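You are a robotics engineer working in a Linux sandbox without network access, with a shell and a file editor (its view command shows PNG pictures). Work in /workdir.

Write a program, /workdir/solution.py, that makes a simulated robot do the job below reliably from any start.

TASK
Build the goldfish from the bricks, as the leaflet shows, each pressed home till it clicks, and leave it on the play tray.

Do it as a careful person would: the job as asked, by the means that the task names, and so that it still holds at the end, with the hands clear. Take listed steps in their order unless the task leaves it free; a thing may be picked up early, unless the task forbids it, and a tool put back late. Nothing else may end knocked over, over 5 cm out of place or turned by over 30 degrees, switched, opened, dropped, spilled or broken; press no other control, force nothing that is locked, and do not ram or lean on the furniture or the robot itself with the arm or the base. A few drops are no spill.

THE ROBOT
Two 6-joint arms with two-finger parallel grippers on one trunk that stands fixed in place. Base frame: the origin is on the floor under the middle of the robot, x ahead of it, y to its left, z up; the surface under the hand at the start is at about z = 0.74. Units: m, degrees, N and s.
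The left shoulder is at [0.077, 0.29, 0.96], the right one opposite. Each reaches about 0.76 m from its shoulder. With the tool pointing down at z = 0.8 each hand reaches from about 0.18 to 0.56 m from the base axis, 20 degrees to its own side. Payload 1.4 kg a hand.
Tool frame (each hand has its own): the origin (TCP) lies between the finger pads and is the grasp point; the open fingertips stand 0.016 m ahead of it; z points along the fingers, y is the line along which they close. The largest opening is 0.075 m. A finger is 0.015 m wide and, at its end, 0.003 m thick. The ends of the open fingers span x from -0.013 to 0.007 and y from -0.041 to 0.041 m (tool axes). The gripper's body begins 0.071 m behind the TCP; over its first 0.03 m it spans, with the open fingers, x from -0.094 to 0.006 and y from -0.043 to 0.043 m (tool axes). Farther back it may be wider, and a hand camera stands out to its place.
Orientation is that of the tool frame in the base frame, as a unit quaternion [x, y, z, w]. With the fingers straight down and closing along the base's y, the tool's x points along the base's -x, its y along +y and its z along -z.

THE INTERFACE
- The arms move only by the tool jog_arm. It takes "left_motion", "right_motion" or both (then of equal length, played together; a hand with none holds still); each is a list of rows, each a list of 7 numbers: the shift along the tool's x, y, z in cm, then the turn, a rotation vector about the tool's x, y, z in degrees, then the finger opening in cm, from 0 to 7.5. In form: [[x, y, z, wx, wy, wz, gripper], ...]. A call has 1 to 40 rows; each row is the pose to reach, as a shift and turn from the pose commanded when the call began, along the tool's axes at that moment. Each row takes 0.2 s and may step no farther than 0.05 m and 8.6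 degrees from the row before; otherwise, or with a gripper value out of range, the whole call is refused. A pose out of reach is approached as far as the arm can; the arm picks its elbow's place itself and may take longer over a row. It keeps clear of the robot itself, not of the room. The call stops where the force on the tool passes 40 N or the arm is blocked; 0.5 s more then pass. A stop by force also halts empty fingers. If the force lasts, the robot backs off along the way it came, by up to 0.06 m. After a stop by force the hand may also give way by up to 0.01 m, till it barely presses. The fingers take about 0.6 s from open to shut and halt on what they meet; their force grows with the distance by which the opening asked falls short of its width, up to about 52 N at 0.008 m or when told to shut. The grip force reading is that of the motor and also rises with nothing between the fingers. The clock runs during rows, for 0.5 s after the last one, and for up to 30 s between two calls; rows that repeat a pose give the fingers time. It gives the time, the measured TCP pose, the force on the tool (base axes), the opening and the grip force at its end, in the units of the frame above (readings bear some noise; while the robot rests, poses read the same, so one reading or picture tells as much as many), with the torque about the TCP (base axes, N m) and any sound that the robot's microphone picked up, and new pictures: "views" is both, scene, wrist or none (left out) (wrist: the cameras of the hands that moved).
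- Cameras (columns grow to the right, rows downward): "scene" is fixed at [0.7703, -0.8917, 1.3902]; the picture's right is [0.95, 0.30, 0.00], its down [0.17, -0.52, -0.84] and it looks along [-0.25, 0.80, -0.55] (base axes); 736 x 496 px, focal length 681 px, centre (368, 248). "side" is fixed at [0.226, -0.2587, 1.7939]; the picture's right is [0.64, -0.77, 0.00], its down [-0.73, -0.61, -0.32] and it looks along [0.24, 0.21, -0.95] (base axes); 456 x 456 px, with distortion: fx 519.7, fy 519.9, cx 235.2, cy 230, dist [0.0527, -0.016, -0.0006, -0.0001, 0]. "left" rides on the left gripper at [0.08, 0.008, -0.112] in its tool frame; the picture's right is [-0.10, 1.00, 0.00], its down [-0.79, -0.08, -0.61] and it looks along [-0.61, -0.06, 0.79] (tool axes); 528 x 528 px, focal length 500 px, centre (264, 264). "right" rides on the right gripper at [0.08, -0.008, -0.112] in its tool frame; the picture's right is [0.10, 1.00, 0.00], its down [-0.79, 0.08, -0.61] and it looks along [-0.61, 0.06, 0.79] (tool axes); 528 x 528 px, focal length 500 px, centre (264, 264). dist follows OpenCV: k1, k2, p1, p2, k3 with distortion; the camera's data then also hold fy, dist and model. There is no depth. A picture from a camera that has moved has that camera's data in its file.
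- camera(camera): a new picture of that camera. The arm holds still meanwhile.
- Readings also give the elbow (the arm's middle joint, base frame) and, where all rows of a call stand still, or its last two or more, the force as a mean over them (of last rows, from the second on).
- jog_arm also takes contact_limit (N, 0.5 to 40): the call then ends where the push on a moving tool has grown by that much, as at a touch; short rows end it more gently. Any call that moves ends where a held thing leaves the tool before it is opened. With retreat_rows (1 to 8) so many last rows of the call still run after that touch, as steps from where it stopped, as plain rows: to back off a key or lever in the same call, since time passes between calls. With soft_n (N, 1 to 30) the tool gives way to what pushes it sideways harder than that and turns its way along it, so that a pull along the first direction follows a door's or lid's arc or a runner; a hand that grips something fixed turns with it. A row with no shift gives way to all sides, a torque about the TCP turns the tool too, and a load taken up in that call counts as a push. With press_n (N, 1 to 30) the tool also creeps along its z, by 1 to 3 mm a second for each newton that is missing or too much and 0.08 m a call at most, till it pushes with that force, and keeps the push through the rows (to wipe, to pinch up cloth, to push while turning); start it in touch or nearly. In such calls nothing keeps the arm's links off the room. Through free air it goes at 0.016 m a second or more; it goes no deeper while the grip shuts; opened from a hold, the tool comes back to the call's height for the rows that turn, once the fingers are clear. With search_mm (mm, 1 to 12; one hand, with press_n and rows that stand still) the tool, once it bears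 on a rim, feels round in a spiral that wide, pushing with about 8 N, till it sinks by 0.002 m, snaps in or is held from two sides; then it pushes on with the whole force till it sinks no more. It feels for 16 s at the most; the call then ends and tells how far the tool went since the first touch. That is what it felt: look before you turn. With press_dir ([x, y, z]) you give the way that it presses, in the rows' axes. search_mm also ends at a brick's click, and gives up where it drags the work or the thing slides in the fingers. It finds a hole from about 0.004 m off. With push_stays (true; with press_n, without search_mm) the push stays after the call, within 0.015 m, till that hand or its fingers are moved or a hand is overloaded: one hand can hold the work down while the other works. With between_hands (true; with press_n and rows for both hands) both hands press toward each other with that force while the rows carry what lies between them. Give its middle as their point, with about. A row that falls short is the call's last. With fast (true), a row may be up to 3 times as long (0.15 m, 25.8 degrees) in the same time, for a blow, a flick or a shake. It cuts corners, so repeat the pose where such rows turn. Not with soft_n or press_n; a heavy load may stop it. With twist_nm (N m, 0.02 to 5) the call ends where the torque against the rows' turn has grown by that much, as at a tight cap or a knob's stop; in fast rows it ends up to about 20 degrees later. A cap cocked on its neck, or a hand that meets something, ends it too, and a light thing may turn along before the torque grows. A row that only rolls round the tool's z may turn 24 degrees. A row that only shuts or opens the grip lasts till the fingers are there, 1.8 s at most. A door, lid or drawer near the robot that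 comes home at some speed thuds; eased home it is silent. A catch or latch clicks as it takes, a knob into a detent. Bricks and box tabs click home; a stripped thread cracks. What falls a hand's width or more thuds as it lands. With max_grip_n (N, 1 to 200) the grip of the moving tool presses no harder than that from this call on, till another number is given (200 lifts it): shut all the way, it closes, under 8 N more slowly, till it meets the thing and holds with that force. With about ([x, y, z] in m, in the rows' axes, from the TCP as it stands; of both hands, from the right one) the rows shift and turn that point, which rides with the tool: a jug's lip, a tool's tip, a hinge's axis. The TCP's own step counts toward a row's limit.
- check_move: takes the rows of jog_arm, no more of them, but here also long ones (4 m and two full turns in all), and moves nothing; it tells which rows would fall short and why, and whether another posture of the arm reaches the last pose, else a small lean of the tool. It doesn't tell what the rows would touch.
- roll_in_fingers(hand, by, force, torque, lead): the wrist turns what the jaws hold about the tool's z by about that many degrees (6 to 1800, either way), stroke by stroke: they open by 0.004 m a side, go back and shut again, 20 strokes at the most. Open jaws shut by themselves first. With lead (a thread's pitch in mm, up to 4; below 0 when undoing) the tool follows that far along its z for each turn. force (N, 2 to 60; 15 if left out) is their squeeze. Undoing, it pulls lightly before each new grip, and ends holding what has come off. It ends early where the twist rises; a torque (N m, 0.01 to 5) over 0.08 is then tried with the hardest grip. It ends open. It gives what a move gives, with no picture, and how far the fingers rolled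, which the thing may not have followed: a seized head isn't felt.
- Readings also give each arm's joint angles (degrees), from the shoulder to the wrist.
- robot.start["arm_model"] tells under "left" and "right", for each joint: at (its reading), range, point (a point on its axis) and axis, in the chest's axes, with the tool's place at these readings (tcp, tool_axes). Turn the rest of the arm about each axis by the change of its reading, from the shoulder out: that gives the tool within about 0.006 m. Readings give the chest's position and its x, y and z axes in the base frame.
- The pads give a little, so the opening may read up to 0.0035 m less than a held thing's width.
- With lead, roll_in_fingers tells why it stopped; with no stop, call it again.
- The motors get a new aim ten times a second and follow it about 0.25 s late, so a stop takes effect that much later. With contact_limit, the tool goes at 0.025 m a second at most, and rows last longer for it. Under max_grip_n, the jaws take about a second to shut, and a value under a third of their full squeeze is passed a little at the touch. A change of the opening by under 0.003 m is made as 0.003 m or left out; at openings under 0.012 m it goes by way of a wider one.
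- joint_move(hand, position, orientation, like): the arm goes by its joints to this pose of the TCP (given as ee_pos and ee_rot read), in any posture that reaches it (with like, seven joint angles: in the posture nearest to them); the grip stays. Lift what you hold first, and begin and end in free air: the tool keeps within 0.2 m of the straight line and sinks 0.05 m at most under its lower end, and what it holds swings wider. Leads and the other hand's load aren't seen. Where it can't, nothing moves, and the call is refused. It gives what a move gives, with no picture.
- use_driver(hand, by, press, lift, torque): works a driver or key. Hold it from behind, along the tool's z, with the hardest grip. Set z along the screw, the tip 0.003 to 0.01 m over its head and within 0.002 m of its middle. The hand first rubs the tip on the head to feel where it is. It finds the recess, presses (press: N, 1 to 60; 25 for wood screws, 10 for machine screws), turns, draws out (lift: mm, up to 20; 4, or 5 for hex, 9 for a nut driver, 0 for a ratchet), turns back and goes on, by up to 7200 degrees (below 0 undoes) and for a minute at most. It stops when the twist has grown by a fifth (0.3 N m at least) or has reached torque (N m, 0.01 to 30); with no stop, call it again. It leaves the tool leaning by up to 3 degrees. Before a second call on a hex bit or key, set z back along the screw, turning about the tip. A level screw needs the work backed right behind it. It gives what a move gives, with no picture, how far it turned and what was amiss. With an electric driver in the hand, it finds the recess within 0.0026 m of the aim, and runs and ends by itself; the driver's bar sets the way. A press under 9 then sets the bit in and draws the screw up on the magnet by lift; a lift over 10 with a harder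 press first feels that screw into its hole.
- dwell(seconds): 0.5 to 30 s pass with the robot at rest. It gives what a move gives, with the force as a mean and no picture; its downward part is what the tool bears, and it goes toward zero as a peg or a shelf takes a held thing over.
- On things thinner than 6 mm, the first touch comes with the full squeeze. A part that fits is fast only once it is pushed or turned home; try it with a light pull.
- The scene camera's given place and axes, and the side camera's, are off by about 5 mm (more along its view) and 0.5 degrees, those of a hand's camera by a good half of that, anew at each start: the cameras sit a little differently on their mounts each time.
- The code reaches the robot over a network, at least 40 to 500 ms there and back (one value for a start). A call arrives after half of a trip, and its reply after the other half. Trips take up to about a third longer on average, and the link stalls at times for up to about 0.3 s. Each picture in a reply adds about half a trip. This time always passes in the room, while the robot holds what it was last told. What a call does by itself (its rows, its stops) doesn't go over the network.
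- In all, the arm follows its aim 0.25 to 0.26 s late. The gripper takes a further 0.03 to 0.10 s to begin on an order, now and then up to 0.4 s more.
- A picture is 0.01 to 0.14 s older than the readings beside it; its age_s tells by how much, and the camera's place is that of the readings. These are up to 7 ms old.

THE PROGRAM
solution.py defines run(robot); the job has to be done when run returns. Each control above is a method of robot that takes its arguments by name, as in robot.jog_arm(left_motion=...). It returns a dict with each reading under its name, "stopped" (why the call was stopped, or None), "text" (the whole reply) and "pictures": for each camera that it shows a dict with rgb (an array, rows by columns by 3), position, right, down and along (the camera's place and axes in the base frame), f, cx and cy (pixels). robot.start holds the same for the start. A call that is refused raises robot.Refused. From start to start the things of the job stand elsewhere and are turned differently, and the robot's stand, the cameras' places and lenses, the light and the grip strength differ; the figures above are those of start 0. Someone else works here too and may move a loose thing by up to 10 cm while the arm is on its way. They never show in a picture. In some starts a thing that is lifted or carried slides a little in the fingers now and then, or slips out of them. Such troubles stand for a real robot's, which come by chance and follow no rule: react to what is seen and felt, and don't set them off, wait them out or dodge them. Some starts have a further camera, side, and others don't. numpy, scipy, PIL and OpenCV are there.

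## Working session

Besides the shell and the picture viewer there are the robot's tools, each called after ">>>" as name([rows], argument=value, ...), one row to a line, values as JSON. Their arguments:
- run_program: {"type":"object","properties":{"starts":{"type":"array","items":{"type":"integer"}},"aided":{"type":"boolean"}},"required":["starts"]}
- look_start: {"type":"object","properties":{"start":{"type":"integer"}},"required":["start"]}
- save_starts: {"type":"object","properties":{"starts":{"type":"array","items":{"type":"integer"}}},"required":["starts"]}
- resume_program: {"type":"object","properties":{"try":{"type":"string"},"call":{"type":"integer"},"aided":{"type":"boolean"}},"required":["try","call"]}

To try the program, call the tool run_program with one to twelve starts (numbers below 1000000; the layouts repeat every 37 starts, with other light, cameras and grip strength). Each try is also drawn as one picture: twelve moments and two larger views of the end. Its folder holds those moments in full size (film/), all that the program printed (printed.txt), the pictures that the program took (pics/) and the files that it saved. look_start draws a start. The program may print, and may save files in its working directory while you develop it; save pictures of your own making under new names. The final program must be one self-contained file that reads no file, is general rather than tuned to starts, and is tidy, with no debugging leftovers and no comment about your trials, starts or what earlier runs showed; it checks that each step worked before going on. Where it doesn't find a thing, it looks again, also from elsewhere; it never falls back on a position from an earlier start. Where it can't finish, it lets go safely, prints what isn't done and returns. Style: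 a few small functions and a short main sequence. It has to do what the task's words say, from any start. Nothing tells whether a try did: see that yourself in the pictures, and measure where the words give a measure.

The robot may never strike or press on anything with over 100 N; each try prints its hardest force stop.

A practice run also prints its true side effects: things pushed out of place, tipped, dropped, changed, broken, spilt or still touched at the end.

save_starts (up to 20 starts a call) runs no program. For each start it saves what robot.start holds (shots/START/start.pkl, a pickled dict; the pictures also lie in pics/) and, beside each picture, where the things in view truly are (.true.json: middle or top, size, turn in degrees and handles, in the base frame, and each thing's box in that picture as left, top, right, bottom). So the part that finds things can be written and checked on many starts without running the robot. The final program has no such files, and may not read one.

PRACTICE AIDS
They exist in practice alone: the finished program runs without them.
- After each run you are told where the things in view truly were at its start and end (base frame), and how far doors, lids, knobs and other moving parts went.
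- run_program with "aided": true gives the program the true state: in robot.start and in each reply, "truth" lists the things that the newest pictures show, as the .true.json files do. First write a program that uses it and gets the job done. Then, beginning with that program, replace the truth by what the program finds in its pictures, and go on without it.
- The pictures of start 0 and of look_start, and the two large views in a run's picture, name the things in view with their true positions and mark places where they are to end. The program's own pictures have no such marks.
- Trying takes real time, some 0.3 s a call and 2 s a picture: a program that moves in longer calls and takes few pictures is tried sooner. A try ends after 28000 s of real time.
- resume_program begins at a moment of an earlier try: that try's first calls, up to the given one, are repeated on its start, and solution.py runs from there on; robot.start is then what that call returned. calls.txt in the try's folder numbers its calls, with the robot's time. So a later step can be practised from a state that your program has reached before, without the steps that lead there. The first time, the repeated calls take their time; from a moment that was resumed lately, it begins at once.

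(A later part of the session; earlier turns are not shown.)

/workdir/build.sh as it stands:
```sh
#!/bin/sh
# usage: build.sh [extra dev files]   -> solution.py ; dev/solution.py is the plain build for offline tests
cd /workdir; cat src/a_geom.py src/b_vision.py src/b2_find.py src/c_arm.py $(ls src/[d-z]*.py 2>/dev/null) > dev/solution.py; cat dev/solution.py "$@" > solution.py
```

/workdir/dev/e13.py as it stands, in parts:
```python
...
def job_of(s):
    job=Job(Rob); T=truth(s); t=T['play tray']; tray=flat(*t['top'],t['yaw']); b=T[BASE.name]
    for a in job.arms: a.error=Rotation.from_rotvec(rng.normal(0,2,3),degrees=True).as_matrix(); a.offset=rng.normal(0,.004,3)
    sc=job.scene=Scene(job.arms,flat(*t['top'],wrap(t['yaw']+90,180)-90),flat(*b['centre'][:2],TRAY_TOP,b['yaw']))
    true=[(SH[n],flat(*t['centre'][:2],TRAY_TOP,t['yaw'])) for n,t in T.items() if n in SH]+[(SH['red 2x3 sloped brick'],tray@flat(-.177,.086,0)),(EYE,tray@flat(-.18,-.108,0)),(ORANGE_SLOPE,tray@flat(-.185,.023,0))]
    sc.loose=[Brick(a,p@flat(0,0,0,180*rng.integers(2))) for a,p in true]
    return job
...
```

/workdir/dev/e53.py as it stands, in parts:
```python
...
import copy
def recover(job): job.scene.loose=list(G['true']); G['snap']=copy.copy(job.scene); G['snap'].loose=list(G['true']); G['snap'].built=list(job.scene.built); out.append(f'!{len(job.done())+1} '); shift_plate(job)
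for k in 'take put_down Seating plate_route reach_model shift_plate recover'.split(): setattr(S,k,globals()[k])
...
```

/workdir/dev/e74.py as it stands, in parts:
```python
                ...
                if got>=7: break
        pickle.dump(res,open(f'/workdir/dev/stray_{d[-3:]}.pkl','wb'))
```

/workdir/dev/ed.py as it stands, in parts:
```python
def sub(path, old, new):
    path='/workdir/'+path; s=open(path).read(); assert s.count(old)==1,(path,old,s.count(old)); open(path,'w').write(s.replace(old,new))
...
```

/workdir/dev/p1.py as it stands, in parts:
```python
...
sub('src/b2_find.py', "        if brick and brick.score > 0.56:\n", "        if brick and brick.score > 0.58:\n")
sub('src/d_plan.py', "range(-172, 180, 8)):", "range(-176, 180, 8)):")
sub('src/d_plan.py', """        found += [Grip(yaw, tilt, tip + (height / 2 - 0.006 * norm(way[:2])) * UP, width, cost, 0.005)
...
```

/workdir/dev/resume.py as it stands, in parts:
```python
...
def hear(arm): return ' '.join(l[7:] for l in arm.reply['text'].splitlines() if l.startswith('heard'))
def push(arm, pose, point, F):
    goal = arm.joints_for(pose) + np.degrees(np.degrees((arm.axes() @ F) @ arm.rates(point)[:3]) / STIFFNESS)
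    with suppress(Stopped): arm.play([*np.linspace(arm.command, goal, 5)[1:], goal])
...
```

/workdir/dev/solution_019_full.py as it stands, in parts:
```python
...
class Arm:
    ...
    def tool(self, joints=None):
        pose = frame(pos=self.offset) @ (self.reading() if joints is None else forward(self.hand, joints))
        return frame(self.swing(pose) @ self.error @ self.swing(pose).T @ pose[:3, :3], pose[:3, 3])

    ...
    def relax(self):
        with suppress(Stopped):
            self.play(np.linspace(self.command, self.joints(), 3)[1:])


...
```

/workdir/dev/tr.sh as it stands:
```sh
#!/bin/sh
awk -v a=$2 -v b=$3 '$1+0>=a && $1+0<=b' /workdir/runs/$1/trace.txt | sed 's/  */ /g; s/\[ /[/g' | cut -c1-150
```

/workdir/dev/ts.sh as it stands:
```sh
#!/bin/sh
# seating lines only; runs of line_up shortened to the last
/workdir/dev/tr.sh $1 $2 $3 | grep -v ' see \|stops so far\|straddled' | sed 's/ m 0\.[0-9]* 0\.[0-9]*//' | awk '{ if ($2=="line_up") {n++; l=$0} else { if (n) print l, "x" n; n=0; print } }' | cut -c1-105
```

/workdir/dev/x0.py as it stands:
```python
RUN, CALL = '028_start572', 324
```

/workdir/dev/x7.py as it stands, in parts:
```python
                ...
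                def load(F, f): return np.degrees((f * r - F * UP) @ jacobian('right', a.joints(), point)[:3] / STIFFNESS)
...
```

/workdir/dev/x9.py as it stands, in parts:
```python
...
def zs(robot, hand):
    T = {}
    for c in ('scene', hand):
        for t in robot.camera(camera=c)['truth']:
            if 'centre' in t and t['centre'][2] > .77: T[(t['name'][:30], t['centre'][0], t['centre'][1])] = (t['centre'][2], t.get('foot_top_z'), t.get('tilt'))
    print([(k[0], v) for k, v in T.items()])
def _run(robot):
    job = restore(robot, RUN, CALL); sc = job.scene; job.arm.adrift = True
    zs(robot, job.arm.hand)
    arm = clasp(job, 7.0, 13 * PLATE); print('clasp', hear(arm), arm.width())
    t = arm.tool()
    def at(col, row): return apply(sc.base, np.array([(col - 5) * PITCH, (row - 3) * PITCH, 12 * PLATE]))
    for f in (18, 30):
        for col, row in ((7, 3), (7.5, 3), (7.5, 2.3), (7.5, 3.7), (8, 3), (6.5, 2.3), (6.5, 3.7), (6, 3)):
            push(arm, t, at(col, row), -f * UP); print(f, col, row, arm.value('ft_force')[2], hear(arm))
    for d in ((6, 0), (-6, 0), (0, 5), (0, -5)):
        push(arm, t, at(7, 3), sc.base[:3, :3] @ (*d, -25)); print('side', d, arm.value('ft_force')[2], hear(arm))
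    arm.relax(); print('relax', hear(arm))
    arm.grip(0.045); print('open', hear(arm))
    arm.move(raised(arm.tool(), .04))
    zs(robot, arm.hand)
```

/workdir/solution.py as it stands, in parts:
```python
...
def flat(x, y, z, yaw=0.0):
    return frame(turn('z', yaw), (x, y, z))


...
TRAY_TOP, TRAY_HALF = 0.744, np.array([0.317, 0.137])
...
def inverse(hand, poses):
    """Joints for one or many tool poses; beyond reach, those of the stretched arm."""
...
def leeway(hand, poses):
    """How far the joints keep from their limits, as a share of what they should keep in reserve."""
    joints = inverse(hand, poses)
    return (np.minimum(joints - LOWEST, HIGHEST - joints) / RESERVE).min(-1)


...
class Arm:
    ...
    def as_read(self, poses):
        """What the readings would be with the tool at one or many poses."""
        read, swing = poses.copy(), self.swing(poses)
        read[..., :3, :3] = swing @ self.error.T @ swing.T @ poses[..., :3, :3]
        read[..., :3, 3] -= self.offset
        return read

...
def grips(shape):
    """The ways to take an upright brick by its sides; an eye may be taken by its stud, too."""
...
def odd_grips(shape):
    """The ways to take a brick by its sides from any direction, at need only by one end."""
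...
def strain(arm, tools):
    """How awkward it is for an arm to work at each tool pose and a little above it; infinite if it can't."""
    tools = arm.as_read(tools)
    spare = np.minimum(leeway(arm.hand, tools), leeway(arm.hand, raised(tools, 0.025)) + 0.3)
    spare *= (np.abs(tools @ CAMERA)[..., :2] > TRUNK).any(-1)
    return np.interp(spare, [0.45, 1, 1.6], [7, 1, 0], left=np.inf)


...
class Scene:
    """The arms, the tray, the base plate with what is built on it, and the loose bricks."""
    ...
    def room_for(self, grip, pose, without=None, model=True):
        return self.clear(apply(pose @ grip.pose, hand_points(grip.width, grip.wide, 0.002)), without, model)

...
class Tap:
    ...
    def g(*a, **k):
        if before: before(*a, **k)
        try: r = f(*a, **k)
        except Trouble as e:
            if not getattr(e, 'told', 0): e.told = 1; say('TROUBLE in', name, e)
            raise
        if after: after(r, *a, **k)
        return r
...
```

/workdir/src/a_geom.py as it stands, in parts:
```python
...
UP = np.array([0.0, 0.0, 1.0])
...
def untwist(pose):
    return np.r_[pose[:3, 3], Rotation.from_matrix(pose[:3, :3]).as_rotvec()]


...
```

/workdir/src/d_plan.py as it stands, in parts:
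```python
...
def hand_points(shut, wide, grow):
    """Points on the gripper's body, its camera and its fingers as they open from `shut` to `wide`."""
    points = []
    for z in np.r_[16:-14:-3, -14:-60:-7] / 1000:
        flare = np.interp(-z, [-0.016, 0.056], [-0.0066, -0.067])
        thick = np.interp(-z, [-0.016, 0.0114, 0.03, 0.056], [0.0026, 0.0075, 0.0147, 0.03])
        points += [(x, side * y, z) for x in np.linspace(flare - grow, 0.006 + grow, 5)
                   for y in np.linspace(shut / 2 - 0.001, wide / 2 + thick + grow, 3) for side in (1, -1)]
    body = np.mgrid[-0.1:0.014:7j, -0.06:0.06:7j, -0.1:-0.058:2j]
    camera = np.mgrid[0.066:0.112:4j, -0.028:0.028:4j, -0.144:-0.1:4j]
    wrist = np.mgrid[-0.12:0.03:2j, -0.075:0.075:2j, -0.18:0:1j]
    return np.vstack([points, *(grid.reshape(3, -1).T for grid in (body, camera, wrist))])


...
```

```bash
cd /workdir && cat runs/032_start615/trace.txt; python - <<'EOF'
import pickle
log,_=pickle.load(open('/workdir/runs/032_start615/log.pkl','rb'))
for i,l in enumerate(log):
    t=l[2].get('text','')
    if 'heard' in t or 'click' in t: print(i,l[0],[x for x in t.split('\n') if 'heard' in x or 'click' in x])
log,_=pickle.load(open('/workdir/runs/031_start615/log.pkl','rb'))
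for i,l in enumerate(log):
    t=l[2].get('text','')
    if 'heard' in t or 'click' in t: print(i,l[0],[x for x in t.split('\n') if 'heard' in x or 'click' in x], end='; ')
print(); print(log[363][2]['text']); print({k:v for k,v in log[363][2].items() if k not in ('text','pictures')})
import glob,collections
C=collections.Counter()
for d in glob.glob('/workdir/runs/0[23]*/log.pkl'):
    for l in pickle.load(open(d,'rb'))[0]:
        t=l[2].get('text','')
        if 'heard' in t: C[l[0]]+=1
print(C)
EOF
```

```text
9   straddled [ 0.79 -1.07  1.12 -0.32 -0.12  0.17]
25 jog_arm ['heard: click']; 58 jog_arm ['heard: click']; 73 jog_arm ['heard: click']; 92 jog_arm ['heard: click']; 105 jog_arm ['heard: click']; 125 jog_arm ['heard: click']; 143 jog_arm ['heard: click']; 163 jog_arm ['heard: click']; 179 jog_arm ['heard: click']; 203 jog_arm ['heard: click']; 222 jog_arm ['heard: click']; 247 jog_arm ['heard: click, pop']; 248 jog_arm ['heard: click']; 269 jog_arm ['heard: click']; 282 jog_arm ['heard: click']; 317 jog_arm ['heard: click']; 319 jog_arm ['heard: pop']; 327 jog_arm ['heard: click']; 344 jog_arm ['heard: click']; 363 jog_arm ['heard: pop']; 365 jog_arm ['heard: pop']; 367 jog_arm ['heard: click']; 379 jog_arm ['heard: click']; 
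clock: 1035.3
left_ee_pos: [0.209, 0.4752, 0.9625]
left_ee_rot: [-0.415, 0.91, 0.013, 0.0]
left_ft_force: [3.0, 2.1, 0.1]
left_moment: [0.0, 0.0, -0.04]
left_grip_width: 0.0446
left_grip_force: 0.1
left_joint angles: [-48.7, 0.0, 0.0, 108.5, 70.9, 91.4, 0.4]
left_elbow: [0.0731, 0.3152, 1.224]
right_ee_pos: [0.3902, -0.0339, 0.8363]
right_ee_rot: [0.736, -0.668, -0.087, -0.067]
right_ft_force: [1.3, 1.6, 26.8]
right_moment: [-0.22, 0.1, 0.08]
right_grip_width: 0.0306
right_grip_force: 59.5
right_joint angles: [39.4, 38.6, 0.0, 84.8, 50.4, 79.0, -55.6]
right_elbow: [0.2031, -0.1828, 1.1662]
right joints allow a turn about the tool's z of: [180.0, -60.0]
chest position: [-0.0002, 0.0001, 0.9601]
chest axes: [[1.0, 0.0, 0.0004], [0.0, 1.0, -0.0001], [-0.0004, 0.0001, 1.0]]
heard: pop
{'stopped': None, 'clock': 1035.3, 'left_ee_pos': [0.209, 0.4752, 0.9625], 'left_ee_rot': [-0.415, 0.91, 0.013, 0.0], 'left_ft_force': [3.0, 2.1, 0.1], 'left_moment': [0.0, 0.0, -0.04], 'left_grip_width': 0.0446, 'left_grip_force': 0.1, 'left_joint angles': [-48.7, 0.0, 0.0, 108.5, 70.9, 91.4, 0.4], 'left_elbow': [0.0731, 0.3152, 1.224], 'right_ee_pos': [0.3902, -0.0339, 0.8363], 'right_ee_rot': [0.736, -0.668, -0.087, -0.067], 'right_ft_force': [1.3, 1.6, 26.8], 'right_moment': [-0.22, 0.1, 0.08], 'right_grip_width': 0.0306, 'right_grip_force': 59.5, 'right_joint angles': [39.4, 38.6, 0.0, 84.8, 50.4, 79.0, -55.6], 'right_elbow': [0.2031, -0.1828, 1.1662], "right joints allow a turn about the tool's z of": [180.0, -60.0], 'chest position': [-0.0002, 0.0001, 0.9601], 'chest axes': [[1.0, 0.0, 0.0004], [0.0, 1.0, -0.0001], [-0.0004, 0.0001, 1.0]], 'heard': 'pop'}
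Counter({'jog_arm': 515})
```

```bash
cd /workdir && python - <<'EOF'
s=open('dev/x9.py').read()
a=s.index("    for f in (18, 30):"); b=s.index("    arm.relax(); print('relax'")
s=s[:a]+'''    n0 = arm.clicks
    def go(f, col, row): push(arm, t, at(col, row), -f * UP); print(f, col, row, hear(arm), arm.clicks - n0, end=' | ')
    for off in (1.0, 1.5, 2.0, 2.6):
        for col, row in ((7, 3 + off), (7, 3), (7, 3 - off), (7, 3), (7 + off, 3), (7, 3), (7 - off, 3), (7, 3)):
            go(18, col, row)
        go(28, 7, 3); arm.relax(); print('relax', hear(arm), arm.clicks - n0); zs(robot, arm.hand)
'''+s[b:]
s=s.replace("print([(k[0], v) for k, v in T.items()])","print([(k[0][:22], v[0], v[2]) for k, v in T.items() if v[2] or v[0] > .82])")
open('dev/x9.py','w').write(s)
EOF
./build.sh dev/tap.py dev/trace.py dev/resume.py dev/x0.py dev/x9.py
```

```text
(no output)
```

>>> resume_program(try="031_start615", call=521, aided=true)

```text
start 615: the program ran to its end; ended at 1512 s after 63 calls; force stops 0; side effects: none; picture: runs/033_start615/film.png
truly, at the start (base frame, m): play tray top [0.461, 0.013, 0.744], turned -83.0 degrees; blue base plate middle [0.395, 0.004, 0.749], turned 98.0 degrees; light blue two-by-three brick middle [0.544, 0.044, 0.756], turned -84.0 degrees; green round brick middle [0.38, -0.136, 0.756], turned -82.0 degrees; white two-by-four building plate middle [0.392, 0.269, 0.749], turned -80.0 degrees; green round plate middle [0.442, -0.132, 0.749], turned 99.0 degrees; orange two-by-four brick middle [0.452, 0.278, 0.756], turned 98.0 degrees; orange two-by-three brick middle [0.511, -0.192, 0.756], turned 100.0 degrees; yellow two-by-four building plate middle [0.45, -0.211, 0.749], turned 97.0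 degrees; orange two-by-three building plate middle [0.534, 0.121, 0.749], turned -84.0 degrees; orange two-by-four building plate middle [0.514, 0.282, 0.749], turned -82.0 degrees; orange two-by-two brick middle [0.389, -0.202, 0.756], turned -86.0 degrees; orange two-by-two sloped brick middle [0.5, -0.126, 0.756], turned -85.0 degrees; red two-by-two sloped brick middle [0.404, 0.193, 0.756], turned 94.0 degrees; white one-by-two brick middle [0.32, 0.28, 0.756], turned -86.0 degrees; black round brick middle [0.326, 0.223, 0.756], turned 99.0 degrees
truly, at the end (base frame, m): play tray top [0.461, 0.013, 0.744], turned -83.0 degrees; blue base plate middle [0.392, -0.002, 0.749], turned 96.0 degrees; light blue two-by-three brick middle [0.393, -0.01, 0.762], turned -84.0 degrees; green round brick middle [0.386, 0.046, 0.762], turned -84.0 degrees; white two-by-four building plate middle [0.392, -0.002, 0.775], turned 96.0 degrees; orange two-by-four brick middle [0.388, 0.03, 0.788], turned 96.0 degrees; orange two-by-three brick middle [0.395, -0.026, 0.788], turned -84.0 degrees; yellow two-by-four building plate middle [0.392, -0.002, 0.801], turned -174.0 degrees; orange two-by-three building plate middle [0.396, -0.041, 0.8], turned -84.0 degrees; orange two-by-four building plate middle [0.386, 0.046, 0.801], turned 96.0 degrees; orange two-by-two brick middle [0.392, -0.002, 0.813], turned -84.0 degrees; orange two-by-two sloped brick middle [0.395, -0.034, 0.832], turned -83.0 degrees; red two-by-two sloped brick middle [0.385, 0.062, 0.813], turned -84.0 degrees; white one-by-two brick middle [0.395, -0.026, 0.813], turned -173.0 degrees; black round brick middle [0.388, -0.042, 0.813], turned 12.0 degrees; black round brick middle [0.404, -0.041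, 0.813], turned 153.0 degrees
[('orange two-by-two slop', 0.833, 1), ('white one-by-two brick', 0.813, 1), ('red two-by-three slope', 0.833, 1)]
clasp  0.0307
18 7 4.0  0 | 18 7 3  0 | 18 7 2.0  0 | 18 7 3  0 | 18 8.0 3  0 | 18 7 3  0 | 18 6.0 3  0 | 18 7 3  0 | 28 7 3  0 | relax  0
[('orange two-by-two slop', 0.833, 0)]
18 7 4.5  0 | 18 7 3  0 | 18 7 1.5  0 | 18 7 3  0 | 18 8.5 3  0 | 18 7 3  0 | 18 5.5 3  0 | 18 7 3  0 | 28 7 3  0 | relax  0
[('orange two-by-two slop', 0.832, 0)]
18 7 5.0  0 | 18 7 3  0 | 18 7 1.0  0 | 18 7 3  0 | 18 9.0 3  0 | 18 7 3  0 | 18 5.0 3  0 | 18 7 3  0 | 28 7 3  0 | relax  0
[('orange two-by-two slop', 0.832, 0)]
18 7 5.6  0 | 18 7 3  0 | 18 7 0.3999999999999999  0 | 18 7 3  0 | 18 9.6 3  0 | 18 7 3  0 | 18 4.4 3  0 | 18 7 3  0 | 28 7 3  0 | relax  0
[('orange two-by-two slop', 0.832, 0)]
relax 
open 
[('orange two-by-two slop', 0.832, 0)]
real time 240 in calls 238 calls 64 pictures 19 clock None
BUILT 17
```

```bash
cd /workdir && python - <<'EOF'
s=open('dev/x9.py').read()
a=s.index("    for off in (1.0"); b=s.index("    arm.relax(); print('relax', hear(arm))\n")
s=s[:a]+'''    for f, off in ((26, 2.6), (33, 2.6), (33, 3.0)):
        for col, row in ((7, 3 + off), (7, 3), (7, 3 - off), (7, 3), (7 + off, 3), (7, 3), (7 - 1.5 * off, 3), (7, 3)):
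            go(f, col, round(row, 1)); print(np.degrees(untwist(inv(t) @ arm.tool())[3:]).round(), end=' ')
        arm.relax(); print('relax', hear(arm), arm.clicks - n0); zs(robot, arm.hand)
'''+s[b:]
open('dev/x9.py','w').write(s)
EOF
./build.sh dev/tap.py dev/trace.py dev/resume.py dev/x0.py dev/x9.py
```

```text
(no output)
```

>>> resume_program(try="031_start615", call=521, aided=true)

```text
start 615: the program ran to its end; ended at 1486 s after 48 calls; force stops 0; side effects: none; picture: runs/034_start615/film.png
truly, at the start (base frame, m): play tray top [0.461, 0.013, 0.744], turned -83.0 degrees; blue base plate middle [0.395, 0.004, 0.749], turned 98.0 degrees; light blue two-by-three brick middle [0.544, 0.044, 0.756], turned -84.0 degrees; green round brick middle [0.38, -0.136, 0.756], turned -82.0 degrees; white two-by-four building plate middle [0.392, 0.269, 0.749], turned -80.0 degrees; green round plate middle [0.442, -0.132, 0.749], turned 99.0 degrees; orange two-by-four brick middle [0.452, 0.278, 0.756], turned 98.0 degrees; orange two-by-three brick middle [0.511, -0.192, 0.756], turned 100.0 degrees; yellow two-by-four building plate middle [0.45, -0.211, 0.749], turned 97.0 degrees; orange two-by-three building plate middle [0.534, 0.121, 0.749], turned -84.0 degrees; orange two-by-four building plate middle [0.514, 0.282, 0.749], turned -82.0 degrees; orange two-by-two brick middle [0.389, -0.202, 0.756], turned -86.0 degrees; orange two-by-two sloped brick middle [0.5, -0.126, 0.756], turned -85.0 degrees; red two-by-two sloped brick middle [0.404, 0.193, 0.756], turned 94.0 degrees; white one-by-two brick middle [0.32, 0.28, 0.756], turned -86.0 degrees; black round brick middle [0.326, 0.223, 0.756], turned 99.0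 degrees
truly, at the end (base frame, m): play tray top [0.461, 0.012, 0.744], turned -83.0 degrees; blue base plate middle [0.391, -0.002, 0.749], turned 97.0 degrees; light blue two-by-three brick middle [0.392, -0.01, 0.762], turned -83.0 degrees; green round brick middle [0.386, 0.046, 0.762], turned -83.0 degrees; white two-by-four building plate middle [0.391, -0.002, 0.775], turned 97.0 degrees; orange two-by-four brick middle [0.388, 0.03, 0.788], turned 97.0 degrees; orange two-by-three brick middle [0.394, -0.026, 0.788], turned -83.0 degrees; yellow two-by-four building plate middle [0.391, -0.002, 0.801], turned -173.0 degrees; orange two-by-three building plate middle [0.396, -0.042, 0.8], turned -83.0 degrees; orange two-by-four building plate middle [0.386, 0.046, 0.801], turned 97.0 degrees; orange two-by-two brick middle [0.391, -0.002, 0.814], turned -83.0 degrees; orange two-by-two sloped brick middle [0.395, -0.035, 0.832], turned -83.0 degrees; red two-by-two sloped brick middle [0.384, 0.062, 0.814], turned -83.0 degrees; white one-by-two brick middle [0.394, -0.027, 0.813], turned -173.0 degrees; black round brick middle [0.388, -0.043, 0.813], turned 12.0 degrees; black round brick middle [0.404, -0.042, 0.813], turned 153.0 degrees
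[('orange two-by-two slop', 0.833, 1), ('white one-by-two brick', 0.813, 1), ('red two-by-three slope', 0.833, 1)]
clasp  0.0307
26 7 5.6  0 | [-2.  1.  0.] 26 7 3  0 | [-1.  0.  0.] 26 7 0.4  0 | [ 0.  1. -0.] 26 7 3  0 | [-1.  1. -0.] 26 9.6 3  0 | [-1. -0.  0.] 26 7 3  0 | [-1.  0.  0.] 26 3.0999999999999996 3  0 | [-0.  3. -0.] 26 7 3  0 | [-0.  2. -0.] relax  0
[('orange two-by-two slop', 0.832, 0)]
33 7 5.6  0 | [-2.  2.  0.] 33 7 3  0 | [-1.  1.  0.] 33 7 0.4  0 | [-0.  2.  0.] 33 7 3  0 | [-1.  2.  0.] 33 9.6 3 pop -1 | [-2.  0.  0.] 33 7 3  -1 | [-2.  0.  0.] 33 3.0999999999999996 3 click 0 | [-0.  4. -0.] 33 7 3 pop -1 | [-1.  2. -0.] relax  -1
[('orange two-by-three br', 0.788, 1), ('orange two-by-three bu', 0.8, 1), ('orange two-by-two slop', 0.832, 1), ('white one-by-two brick', 0.813, 1), ('black round brick', 0.813, 1), ('black round brick', 0.813, 1)]
33 7 6.0  -1 | [-2.  2.  0.] 33 7 3  -1 | [-1.  1.  0.] 33 7 0.0 click 0 | [-0.  2. -0.] 33 7 3  0 | [-1.  2. -0.] 33 10.0 3 pop -1 | [-2. -1.  0.] 33 7 3 click 0 | [-2.  0.  0.] 33 2.5 3  0 | [ 0.  5. -0.] 33 7 3 pop -1 | [-1.  2.  0.] relax pop, click -1
[('orange two-by-three br', 0.788, 1), ('yellow two-by-four bui', 0.801, 1), ('orange two-by-three bu', 0.8, 1), ('orange two-by-two bric', 0.814, 1), ('orange two-by-two slop', 0.832, 2), ('white one-by-two brick', 0.813, 2), ('black round brick', 0.813, 2), ('black round brick', 0.813, 2)]
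relax pop, click
open 
[('orange two-by-three br', 0.788, 1), ('yellow two-by-four bui', 0.801, 1), ('orange two-by-three bu', 0.8, 1), ('orange two-by-two bric', 0.814, 1), ('orange two-by-two slop', 0.832, 1), ('white one-by-two brick', 0.813, 1), ('black round brick', 0.813, 1), ('black round brick', 0.813, 1)]
real time 229 in calls 227 calls 49 pictures 17 clock None
BUILT 17
```

```bash
cd /workdir && dev/ts.sh 031_start621 373 452 | cut -c1-95
```

```text
373 checked 0.58 0.18 0
373 DONE 16 unclicked 0 merit 0.56 clock 949.0 real 1665
373 STEP 17 orange 2x2 sloped brick
373 take orange 2x2 sloped brick left yaw -180 tilt 16 tip [0. 0. 8.65] at [566.7 197. 744. 85.
378 load [0.2 1. -0.04 -0.5 0.05 -0.17] 0.56
378 held [2.66 0.06 -0.19 0.15 -1.31 -0.18] 0.56 0.0307
379 level left [1.16 0.1 0.53] [-1.07 1.3 -1.04] [458. 16. 744. 88.4 0. ]
379 finish [-3.01 3.74 34.3 34.17 -0.17 0.68] d -0.45 F 1.2
380 load [2.07 0.05 1.06 -0.04 -2.68 0.83] 0.46
380 come_ne [-4.38 2.47 14.37 14.01 0.93 2.3 ] d -0.45 F 1.2
380 attempt aim 0.0 0.0 away [-0.48 0.88 -0. ] side -1 q [-30. 45. 69. 57. -17. 60.]
381 line_up [-4.34 0.21 14.27 14.02 0.75 1.71] d -0.45 F 0.1 x1
382 draw_in [-4.23 0.3 4.23 3.92 0.56 1.88] d -0.45 F 6.0
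383 draw_in [-2.81 0.38 4.32 3.97 0.72 2.07] d -0.57 F 4.0
384 draw_in [1.65 1.22 4.2 3.87 0.29 2.01] d -0.61 F 1.6
385 back_of [-1.2 1.43 8.23 7.87 0.33 2.35] d -0.8 F -0.6
386 come_ne [-5.73 2.28 6.8 6.69 -0.24 0.64] d -0.8 F -0.5
386 attempt aim 0.0 0.45 away [-0.46 0.89 -0. ] side -1 q [-29. 45. 71. 56. -20. 61.]
389 line_up [-2.9 -0.49 6.19 5.94 -0.18 1.29] d -0.8 F -0.5 x3
390 draw_in [-2.11 -0.34 5.09 4.84 -0.11 1.27] d -0.8 F 3.8
391 draw_in [-2.06 -0.29 5.18 4.91 -0.08 1.29] d -0.8 F 3.1
392 back_of [-3.63 -1.11 8.78 8.49 -0.14 1.58] d 0.51 F -0.6
393 come_ne [-4.85 3.35 5.62 5.54 0.04 0.38] d 0.51 F -0.8
393 attempt aim 0.0 0.24 away [-0.47 0.88 -0. ] side -1 q [-29. 45. 71. 56. -19. 61.]
395 line_up [-3.11 -0.31 5.65 5.46 -0.13 0.97] d 0.51 F -1.5 x2
396 draw_in [-3.28 -0.22 4.17 3.96 -0.08 1. ] d 0.51 F 4.3
397 draw_in [-0.14 0.32 3.78 3.66 -0.27 0.76] d 0.44 F 1.6
398 press_h [0.6 0.6 3.85 3.72 0.31 0.74] d 0.44 F 18.3
400 draw_in [0.56 0.62 3.83 3.7 0.28 0.74] d 0.44 F 3.6
401 draw_in [0.54 0.68 3.84 3.73 0.35 0.64] d 0.44 F 6.0
402 draw_in [0.62 0.67 3.83 3.72 0.38 0.63] d 0.44 F 5.4
403 draw_in [0.96 0.72 3.9 3.79 0.4 0.65] d 0.44 F 2.7
404 press_h [0.89 0.95 4.03 3.94 0.36 0.55] d 0.11 F 20.2
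406 back_of [-2.51 1.08 7.1 7. 0.28 0.62] d 0.11 F -1.5
407 come_ne [-5.73 2.97 6.32 6.27 -0.18 0.29] d 0.11 F -0.9
407 attempt aim 0.3 0.56 away [-0.47 0.88 -0.01] side -1 q [-29. 44. 71. 56. -19. 61.]
410 line_up [-4.7 -0.34 8.14 7.99 -0.33 0.87] d 0.11 F -0.1 x3
411 draw_in [-3.17 -0.4 4.44 4.28 -0.27 0.84] d 0.11 F 4.5
412 draw_in [-0.78 -0.26 4.34 4.2 -0.33 0.78] d 0.11 F 2.3
413 draw_in [-0.78 -0.27 4.35 4.21 -0.34 0.77] d 0.11 F 1.2
414 draw_in [1.63 0.99 4.28 4.13 -0.57 0.8 ] d 0.11 F 3.6
415 draw_in [1.07 0.86 4.16 3.96 -0.54 1.06] d 0.31 F 5.7
416 draw_in [0.76 0.96 4.16 3.95 -0.56 1.13] d 0.25 F 5.8
417 back_of [-0.81 1.12 13.19 13.12 -0.57 0.47] d 0.17 F -0.2
418 come_ne [-5.02 3.11 7.85 7.73 -0.04 0.66] d 0.17 F 0.2
418 attempt aim -0.3 0.67 away [-0.47 0.88 -0. ] side -1 q [-30. 45. 71. 56. -19. 61.]
422 line_up [-3.49 -0.76 6.46 6.27 -0.38 0.96] d 0.17 F -0.2 x4
423 draw_in [-1.72 -0.85 4.46 4.26 -0.25 0.99] d 0.17 F 4.7
424 draw_in [-1.76 -0.85 4.42 4.21 -0.18 1.06] d 0.17 F 2.6
425 draw_in [-1.31 -0.99 4.22 4.02 -0.26 1.01] d 0.49 F 2.6
426 draw_in [0.78 0.47 3.78 3.7 -0.16 0.42] d 0.52 F 5.5
427 back_of [-0.52 0.56 8.39 8.29 -0.21 0.61] d 0.52 F -1.2
428 come_ne [-4.89 2.36 6.14 6.02 -0.11 0.64] d 0.52 F -0.5
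428 attempt aim 0.0 0.7 away [-0.47 0.88 -0. ] side -1 q [-29. 45. 71. 56. -19. 61.]
430 line_up [-2.11 -0.72 6.21 5.98 -0.07 1.09] d 0.52 F 0.3 x2
431 draw_in [-2.46 -1.39 4.36 4.11 -0.13 1.21] d 0.52 F 7.4
432 draw_in [-1.16 -1.13 4.38 4.15 -0.1 1.15] d 0.52 F 1.6
433 draw_in [-1.08 -1.24 4.22 4. -0.15 1.12] d 0.7 F 2.4
434 draw_in [-0.77 -1.18 4.24 4.06 -0.33 1.03] d 0.69 F 4.5
435 draw_in [1.78 0.22 4.08 3.92 -0.25 0.95] d 0.69 F 2.6
436 draw_in [-0.89 0.54 3.73 3.57 -0.35 0.86] d 0.56 F 1.9
437 press_h [-0.73 0.75 3.38 3.25 -0.25 0.57] d 0.56 F 21.9
439 back_of [-4.21 0.82 7.33 7.21 0.09 0.81] d 0.56 F -2.4
440 come_ne [-4.85 2.92 5.65 5.58 -0.21 0.42] d 0.56 F -0.7
440 attempt aim 0.6 0.71 away [-0.47 0.88 -0. ] side -1 q [-29. 45. 71. 56. -19. 61.]
442 line_up [-2.74 -0.19 7.82 7.69 -0.22 0.7 ] d 0.56 F 0.9 x2
443 draw_in [-2.91 -0.2 4.07 3.94 -0.36 0.77] d 0.56 F 5.2
444 draw_in [-2.6 -0.1 4.13 4.01 -0.16 0.68] d 0.47 F 3.9
445 draw_in [0.65 0.32 3.95 3.79 -0.42 0.84] d 0.47 F 2.9
446 draw_in [0.63 0.3 3.93 3.76 -0.41 0.89] d 0.47 F 7.0
447 draw_in [0.64 0.35 3.97 3.81 -0.38 0.87] d 0.47 F 5.8
448 press_h [0.7 0.5 3.89 3.82 -0.13 0.44] d 0.47 F 24.8
450 draw_in [-0.21 0.23 2.67 2.66 -0.19 0.05] d 0.47 F 3.6
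451 press_h [-0.14 0.24 -0.03 -0.15 -0.32 0.64] d 0.47 F 25.4
452 press_h [-0.08 0.28 -0.13 -0.33 -0.41 1.01] d 0.47 F 28.3
```

```bash
cd /workdir && cat > /tmp/ed2.py <<'EOF'
import sys; sys.path.insert(0,'/workdir/dev')
from ed import sub
sub('src/d_plan.py', "flare = np.interp(-z, [-0.016, 0.056], [-0.0066, -0.067])", "flare = np.interp(-z, [-0.016, 0.014, 0.038, 0.056], [-0.0066, -0.032, -0.069, -0.092])")
EOF
python /tmp/ed2.py; ./build.sh; cat dev/drop.py; cd dev; (timeout 500 python e53.py 0.2 1 5 10 13 17 20 24 > /tmp/a.log 2>&1 &) ; timeout 500 python e53.py 0.2 22 29 30 31 36 0 11 > /tmp/b.log 2>&1; sleep 20; cut -c1-250 /tmp/a.log /tmp/b.log | awk '{n=gsub(/>/,">"); m=gsub(/!/,"!"); k=gsub(/SHIFT/,"SHIFT"); print $1,$2,"moves",n,"setbacks",m,"shifts",k}'
```

```text
LONGEST = 1150
_fetch = fetch; _dropped = set()
def fetch(job, step):
    arm = _fetch(job, step); n = len(job.done())
    rng = np.random.default_rng([n, int(abs(job.robot.start['left_ee_pos'][1]) * 1e4)])
    if n not in _dropped and rng.random() < 0.45:
        _dropped.add(n); share = min(rng.random() * 1.4, 1)
        s = Seating(job.scene, arm, step); goal = s.tool_at(s.over * UP); a, b = arm.joints(), arm.joints_for(goal)
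        pose = arm.tool(a + share * (b - a)); pose = raised(pose, max(goal[2, 3] - pose[2, 3], 0))
        travel(job.scene, arm, pose, look=False); say('DROP', round(share, 2), xy(arm.carried()[0][1]))
        arm.grip(arm.width() + 0.008); arm.grip(0)
        raise Stopped('dropped')
    return arm
1 OK moves 8 setbacks 0 shifts 1
5 OK moves 4 setbacks 0 shifts 1
10 OK moves 5 setbacks 0 shifts 1
13 OK moves 6 setbacks 0 shifts 0
17 OK moves 4 setbacks 0 shifts 1
22 OK moves 7 setbacks 0 shifts 1
29 OK moves 3 setbacks 0 shifts 0
30 OK moves 6 setbacks 0 shifts 0
Traceback (most moves 0 setbacks 0 shifts 0
File "/workdir/dev/e53.py", moves 1 setbacks 0 shifts 0
ok=persist(job,S.add_brick,st)  moves 0 setbacks 0 shifts 0
File "/workdir/dev/solution.py", moves 0 setbacks 0 shifts 0
recover(job, doubtful=setbacks moves 0 setbacks 0 shifts 0
~~~~~~~^^^^^^^^^^^^^^^^^^^^^^^^^^^^^^^^^  moves 0 setbacks 0 shifts 0
TypeError: recover() moves 0 setbacks 0 shifts 0
```

```bash
cd /workdir/dev; cat /tmp/a.log | cut -c1-250 | tail -2; sed -i 's/^def recover(job):/def recover(job, doubtful=0):/' e53.py; timeout 550 python e53.py 0.2 22 29 30 31 36 0 11 > /tmp/b.log 2>&1; cut -c1-300 /tmp/b.log | tail -5;  cat /tmp/a.log | cut -c1-300 | tail -2
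```

```text
17 OK SHIFT l30>l9 l2 l16 r23 l23 l9 l23 ~l23 l2 l2 l36>l9 r9>l9 ~r23 ~r23 r9>l-5s l9 ~r16  5
20 OK r-5 ~r23 r2 l23 l23 r2 r2 l42>r16 l42>r9 r9>r2 r2 ~l16>r23 ~l23 l-5 ~l9>r16s(4) l42>r16 l30>l-5  12
  bare None [ 0.48 -0.2 ] 76.0 [array([-5.49,  0.06, -0.83]), array([-0.9 , -0.83,  0.01])]
36 FAILED ~r9 l42>l9 r2 l9 l16 r16 r16 l23>l23 ~!9 !9 !9 !9 !9 !9 !9 !9 !9 !9 !9 !9 !9 !9 !9 !9 !9 !9 !9  71
  bare None [0.63 0.03] -87.84060388063713 [array([ 0.65,  1.66, -3.1 ]), array([1.77, 0.72, 2.14])]
0 OK r-5 r30>r16 r2 l23 l9>r2 r2 r2 ~l9>r2 r42>r2 r2 r2 l9>r16 l23 r2 r23>r2s l30>r2 l23  8
11 OK SHIFT l23 l2 l9 r42>l2 ~l36>l2 l2 l9 l16 ~l2 l2 l23 ~l30>l9 r30>l9 ~r30>l2 l36>l2s ~l23 ~r36>l9  8
20 OK r-5 ~r23 r2 l23 l23 r2 r2 l42>r16 l42>r9 r9>r2 r2 ~l16>r23 ~l23 l-5 ~l9>r16s(4) l42>r16 l30>l-5  12
24 OK r-5 ~r30>r2 r9 l9>r2 l23 r-12 r9 ~l23 r42>r2 l23 r2 l16 r23 ~r2 l9>r2s l30>r2 r16>r2  8
```

```bash
cd /workdir/dev; grep -a "^31" /tmp/b.log | cut -c1-300; python - <<'EOF'
import cv2,numpy as np
cv2.imwrite('/workdir/dev/v.png',np.hstack([cv2.imread(f'/tmp/f_{s}.png') for s in (31,36)]))
EOF
cat e13.py | head -30
```

```text
31 FAILED SHIFT l30>l16 ~l9 l16 !4 !4 !4 !4 !4 !4 !4 !4 !4 !4 !4 !4 !4 !4 !4 !4 !4 !4 !4  15
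from common import *
from solution import *
SH={s.name:s for s,_ in LEAFLET}
class Rob: start=start(0); Refused=KeyError
rng=np.random.default_rng(0)
def job_of(s):
    job=Job(Rob); T=truth(s); t=T['play tray']; tray=flat(*t['top'],t['yaw']); b=T[BASE.name]
    for a in job.arms: a.error=Rotation.from_rotvec(rng.normal(0,2,3),degrees=True).as_matrix(); a.offset=rng.normal(0,.004,3)
    sc=job.scene=Scene(job.arms,flat(*t['top'],wrap(t['yaw']+90,180)-90),flat(*b['centre'][:2],TRAY_TOP,b['yaw']))
    true=[(SH[n],flat(*t['centre'][:2],TRAY_TOP,t['yaw'])) for n,t in T.items() if n in SH]+[(SH['red 2x3 sloped brick'],tray@flat(-.177,.086,0)),(EYE,tray@flat(-.18,-.108,0)),(ORANGE_SLOPE,tray@flat(-.185,.023,0))]
    sc.loose=[Brick(a,p@flat(0,0,0,180*rng.integers(2))) for a,p in true]
    return job
if __name__=='__main__':
  if len(sys.argv)<2:
    t0=time.time(); steps=Job(Rob).steps; print(time.time()-t0)
    for st in steps: print(st.shape.name,len(st.studs),st.centre*1000,st.ways.tolist(),len(st.grips),sorted({(round(yaw_of(g.pose@flat(0,0,0,90))-90)%360) for g in st.grips}),'tight',sum(not st.suits(g.pose,g.width,.002) for g in st.grips),st.costs().min().round(1))
  for s in map(int,sys.argv[1:]):
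    job=job_of(s); sc=job.scene; t0=time.time(); w=workload(sc,job.steps); b0=sc.base
    stay=min((b0@flat(0,0,0,y) for y in (0,180)),key=w)
    best=min((p@flat(0,0,0,y) for p in sc.plate_places(np.empty((0,3))) for y in (0,180)),key=lambda p:w(p)+60*norm((p-b0)[:2,3])); t1=time.time()
    sc.base=stay if w(stay)<w(best)+60*norm((best-b0)[:2,3])+4 else best
    out=''
    while job.left_to_do():
        st=job.next_step()
        b=min((b for b in sc.loose if b.shape is st.shape),key=lambda b:direct_costs(sc,st,b.pose).min()); r=direct_route(sc,st,b,b.pose)
        if r: a,g,_=r; out+=f' {a.hand[0]}{g.tilt}'
        else:
            r,stop=detour(sc,st,b)
            if r: a0,g0,_=r; a,g,_=direct_route(sc,st,b,stop); out+=f' [{a0.hand[0]}{g0.tilt}>{a.hand[0]}{g.tilt}]'
            else: out+=' FAIL'
```

View /workdir/dev/v.png

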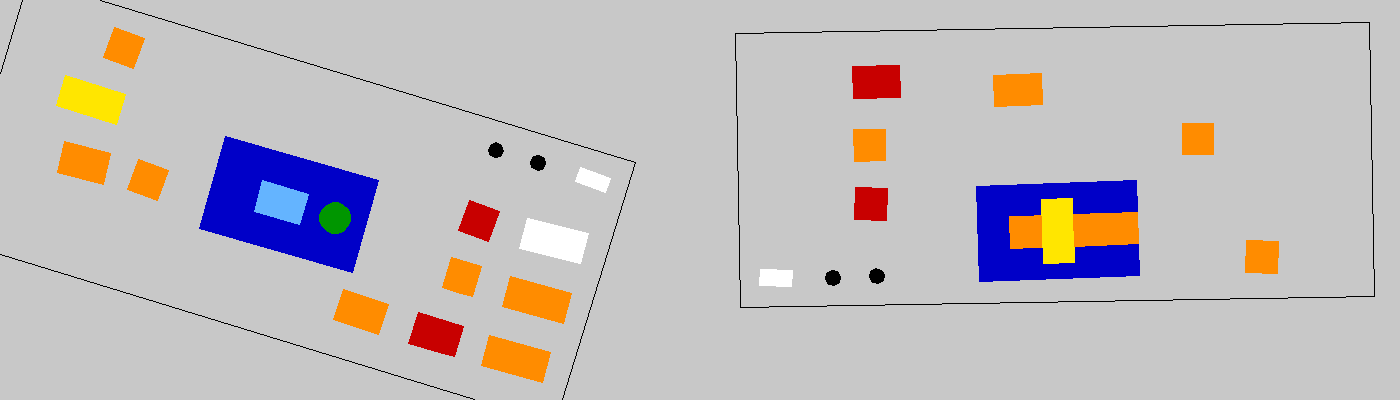

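```bash
cd /workdir/dev; cat > e83.py <<'EOF'
from common import *
import e13
from solution import *
for s,name,pose,errs in ((31,'white 2x4 plate',None,([-5.49,.06,-.83],[-.9,-.83,0])),(36,'orange 2x3 plate',flat(.63,.03,TRAY_TOP,-87.8),([.65,1.66,-3.1],[1.77,.72,2.14]))):
    job=e13.job_of(s); sc=job.scene
    for a,e in zip(job.arms,errs): a.error=Rotation.from_rotvec(e,degrees=True).as_matrix()
    b=[b for b in sc.loose if b.shape.name==name][0]
    if pose is not None: b.pose=pose
    for opts in (grips(b.shape),odd_grips(b.shape)):
        T=b.pose@np.array([g.pose for g in opts]); print(name,len(opts))
        for a in job.arms:
            c=strain(a,T); ok=[i for i in np.argsort(c) if np.isfinite(c[i]) and T[i,2,2]<-.7]
            print(' ',a.hand,len(ok),[(opts[i].yaw,opts[i].tilt,round(c[i],1),sc.room_for(opts[i],b.pose,b),Scene(job.arms,sc.tray,np.eye(4)).room_for(opts[i],b.pose,b)) for i in ok[:4]])
            L=leeway(a.hand,a.as_read(T)); i=np.argmax(L*(T[:,2,2]<-.7)); print('    best leeway',L[i].round(2),opts[i].yaw,opts[i].tilt,inverse(a.hand,a.as_read(T))[i].round())
EOF
python e83.py | sed 's/np.float64//g; s/np.//g'
```

```text
white 2x4 plate 72
  left 0 []
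    best leeway 0.09 0 -12 [-57.  84.  22.  83.  14.  45.]
  right 43 [(90, 16, (0.0), True, True), (90, 9, (0.0), True, True), (90, 2, (0.0), True, True), (90, -5, (0.0), True, True)]
    best leeway 4.32 90 16 [13. 45. 94. 28. -6. 27.]
white 2x4 plate 540
  left 0 []
    best leeway nan 0 -176 [nan nan nan nan nan nan]
  right 0 []
    best leeway nan 0 -176 [nan nan nan nan nan nan]
orange 2x3 plate 72
  left 2 [(90, 42, (0.0), False, True), (90, 36, (0.7), False, True)]
    best leeway 2.08 90 42 [-30.  68.  55.  19.  22. -28.]
  right 0 []
    best leeway 0.09 0 -12 [ 24.  83.  22.  69.   9. 114.]
orange 2x3 plate 540
  left 0 []
    best leeway nan 0 -176 [nan nan nan nan nan nan]
  right 0 []
    best leeway nan 0 -176 [nan nan nan nan nan nan]/workdir/dev/solution.py:929: RuntimeWarning: divide by zero encountered in scalar divide
  inside = min(length / norm(way[:2]), height / abs(way[2])) / 2
/workdir/dev/solution.py:55: RuntimeWarning: invalid value encountered in divide
  return vector / norm(vector)
```

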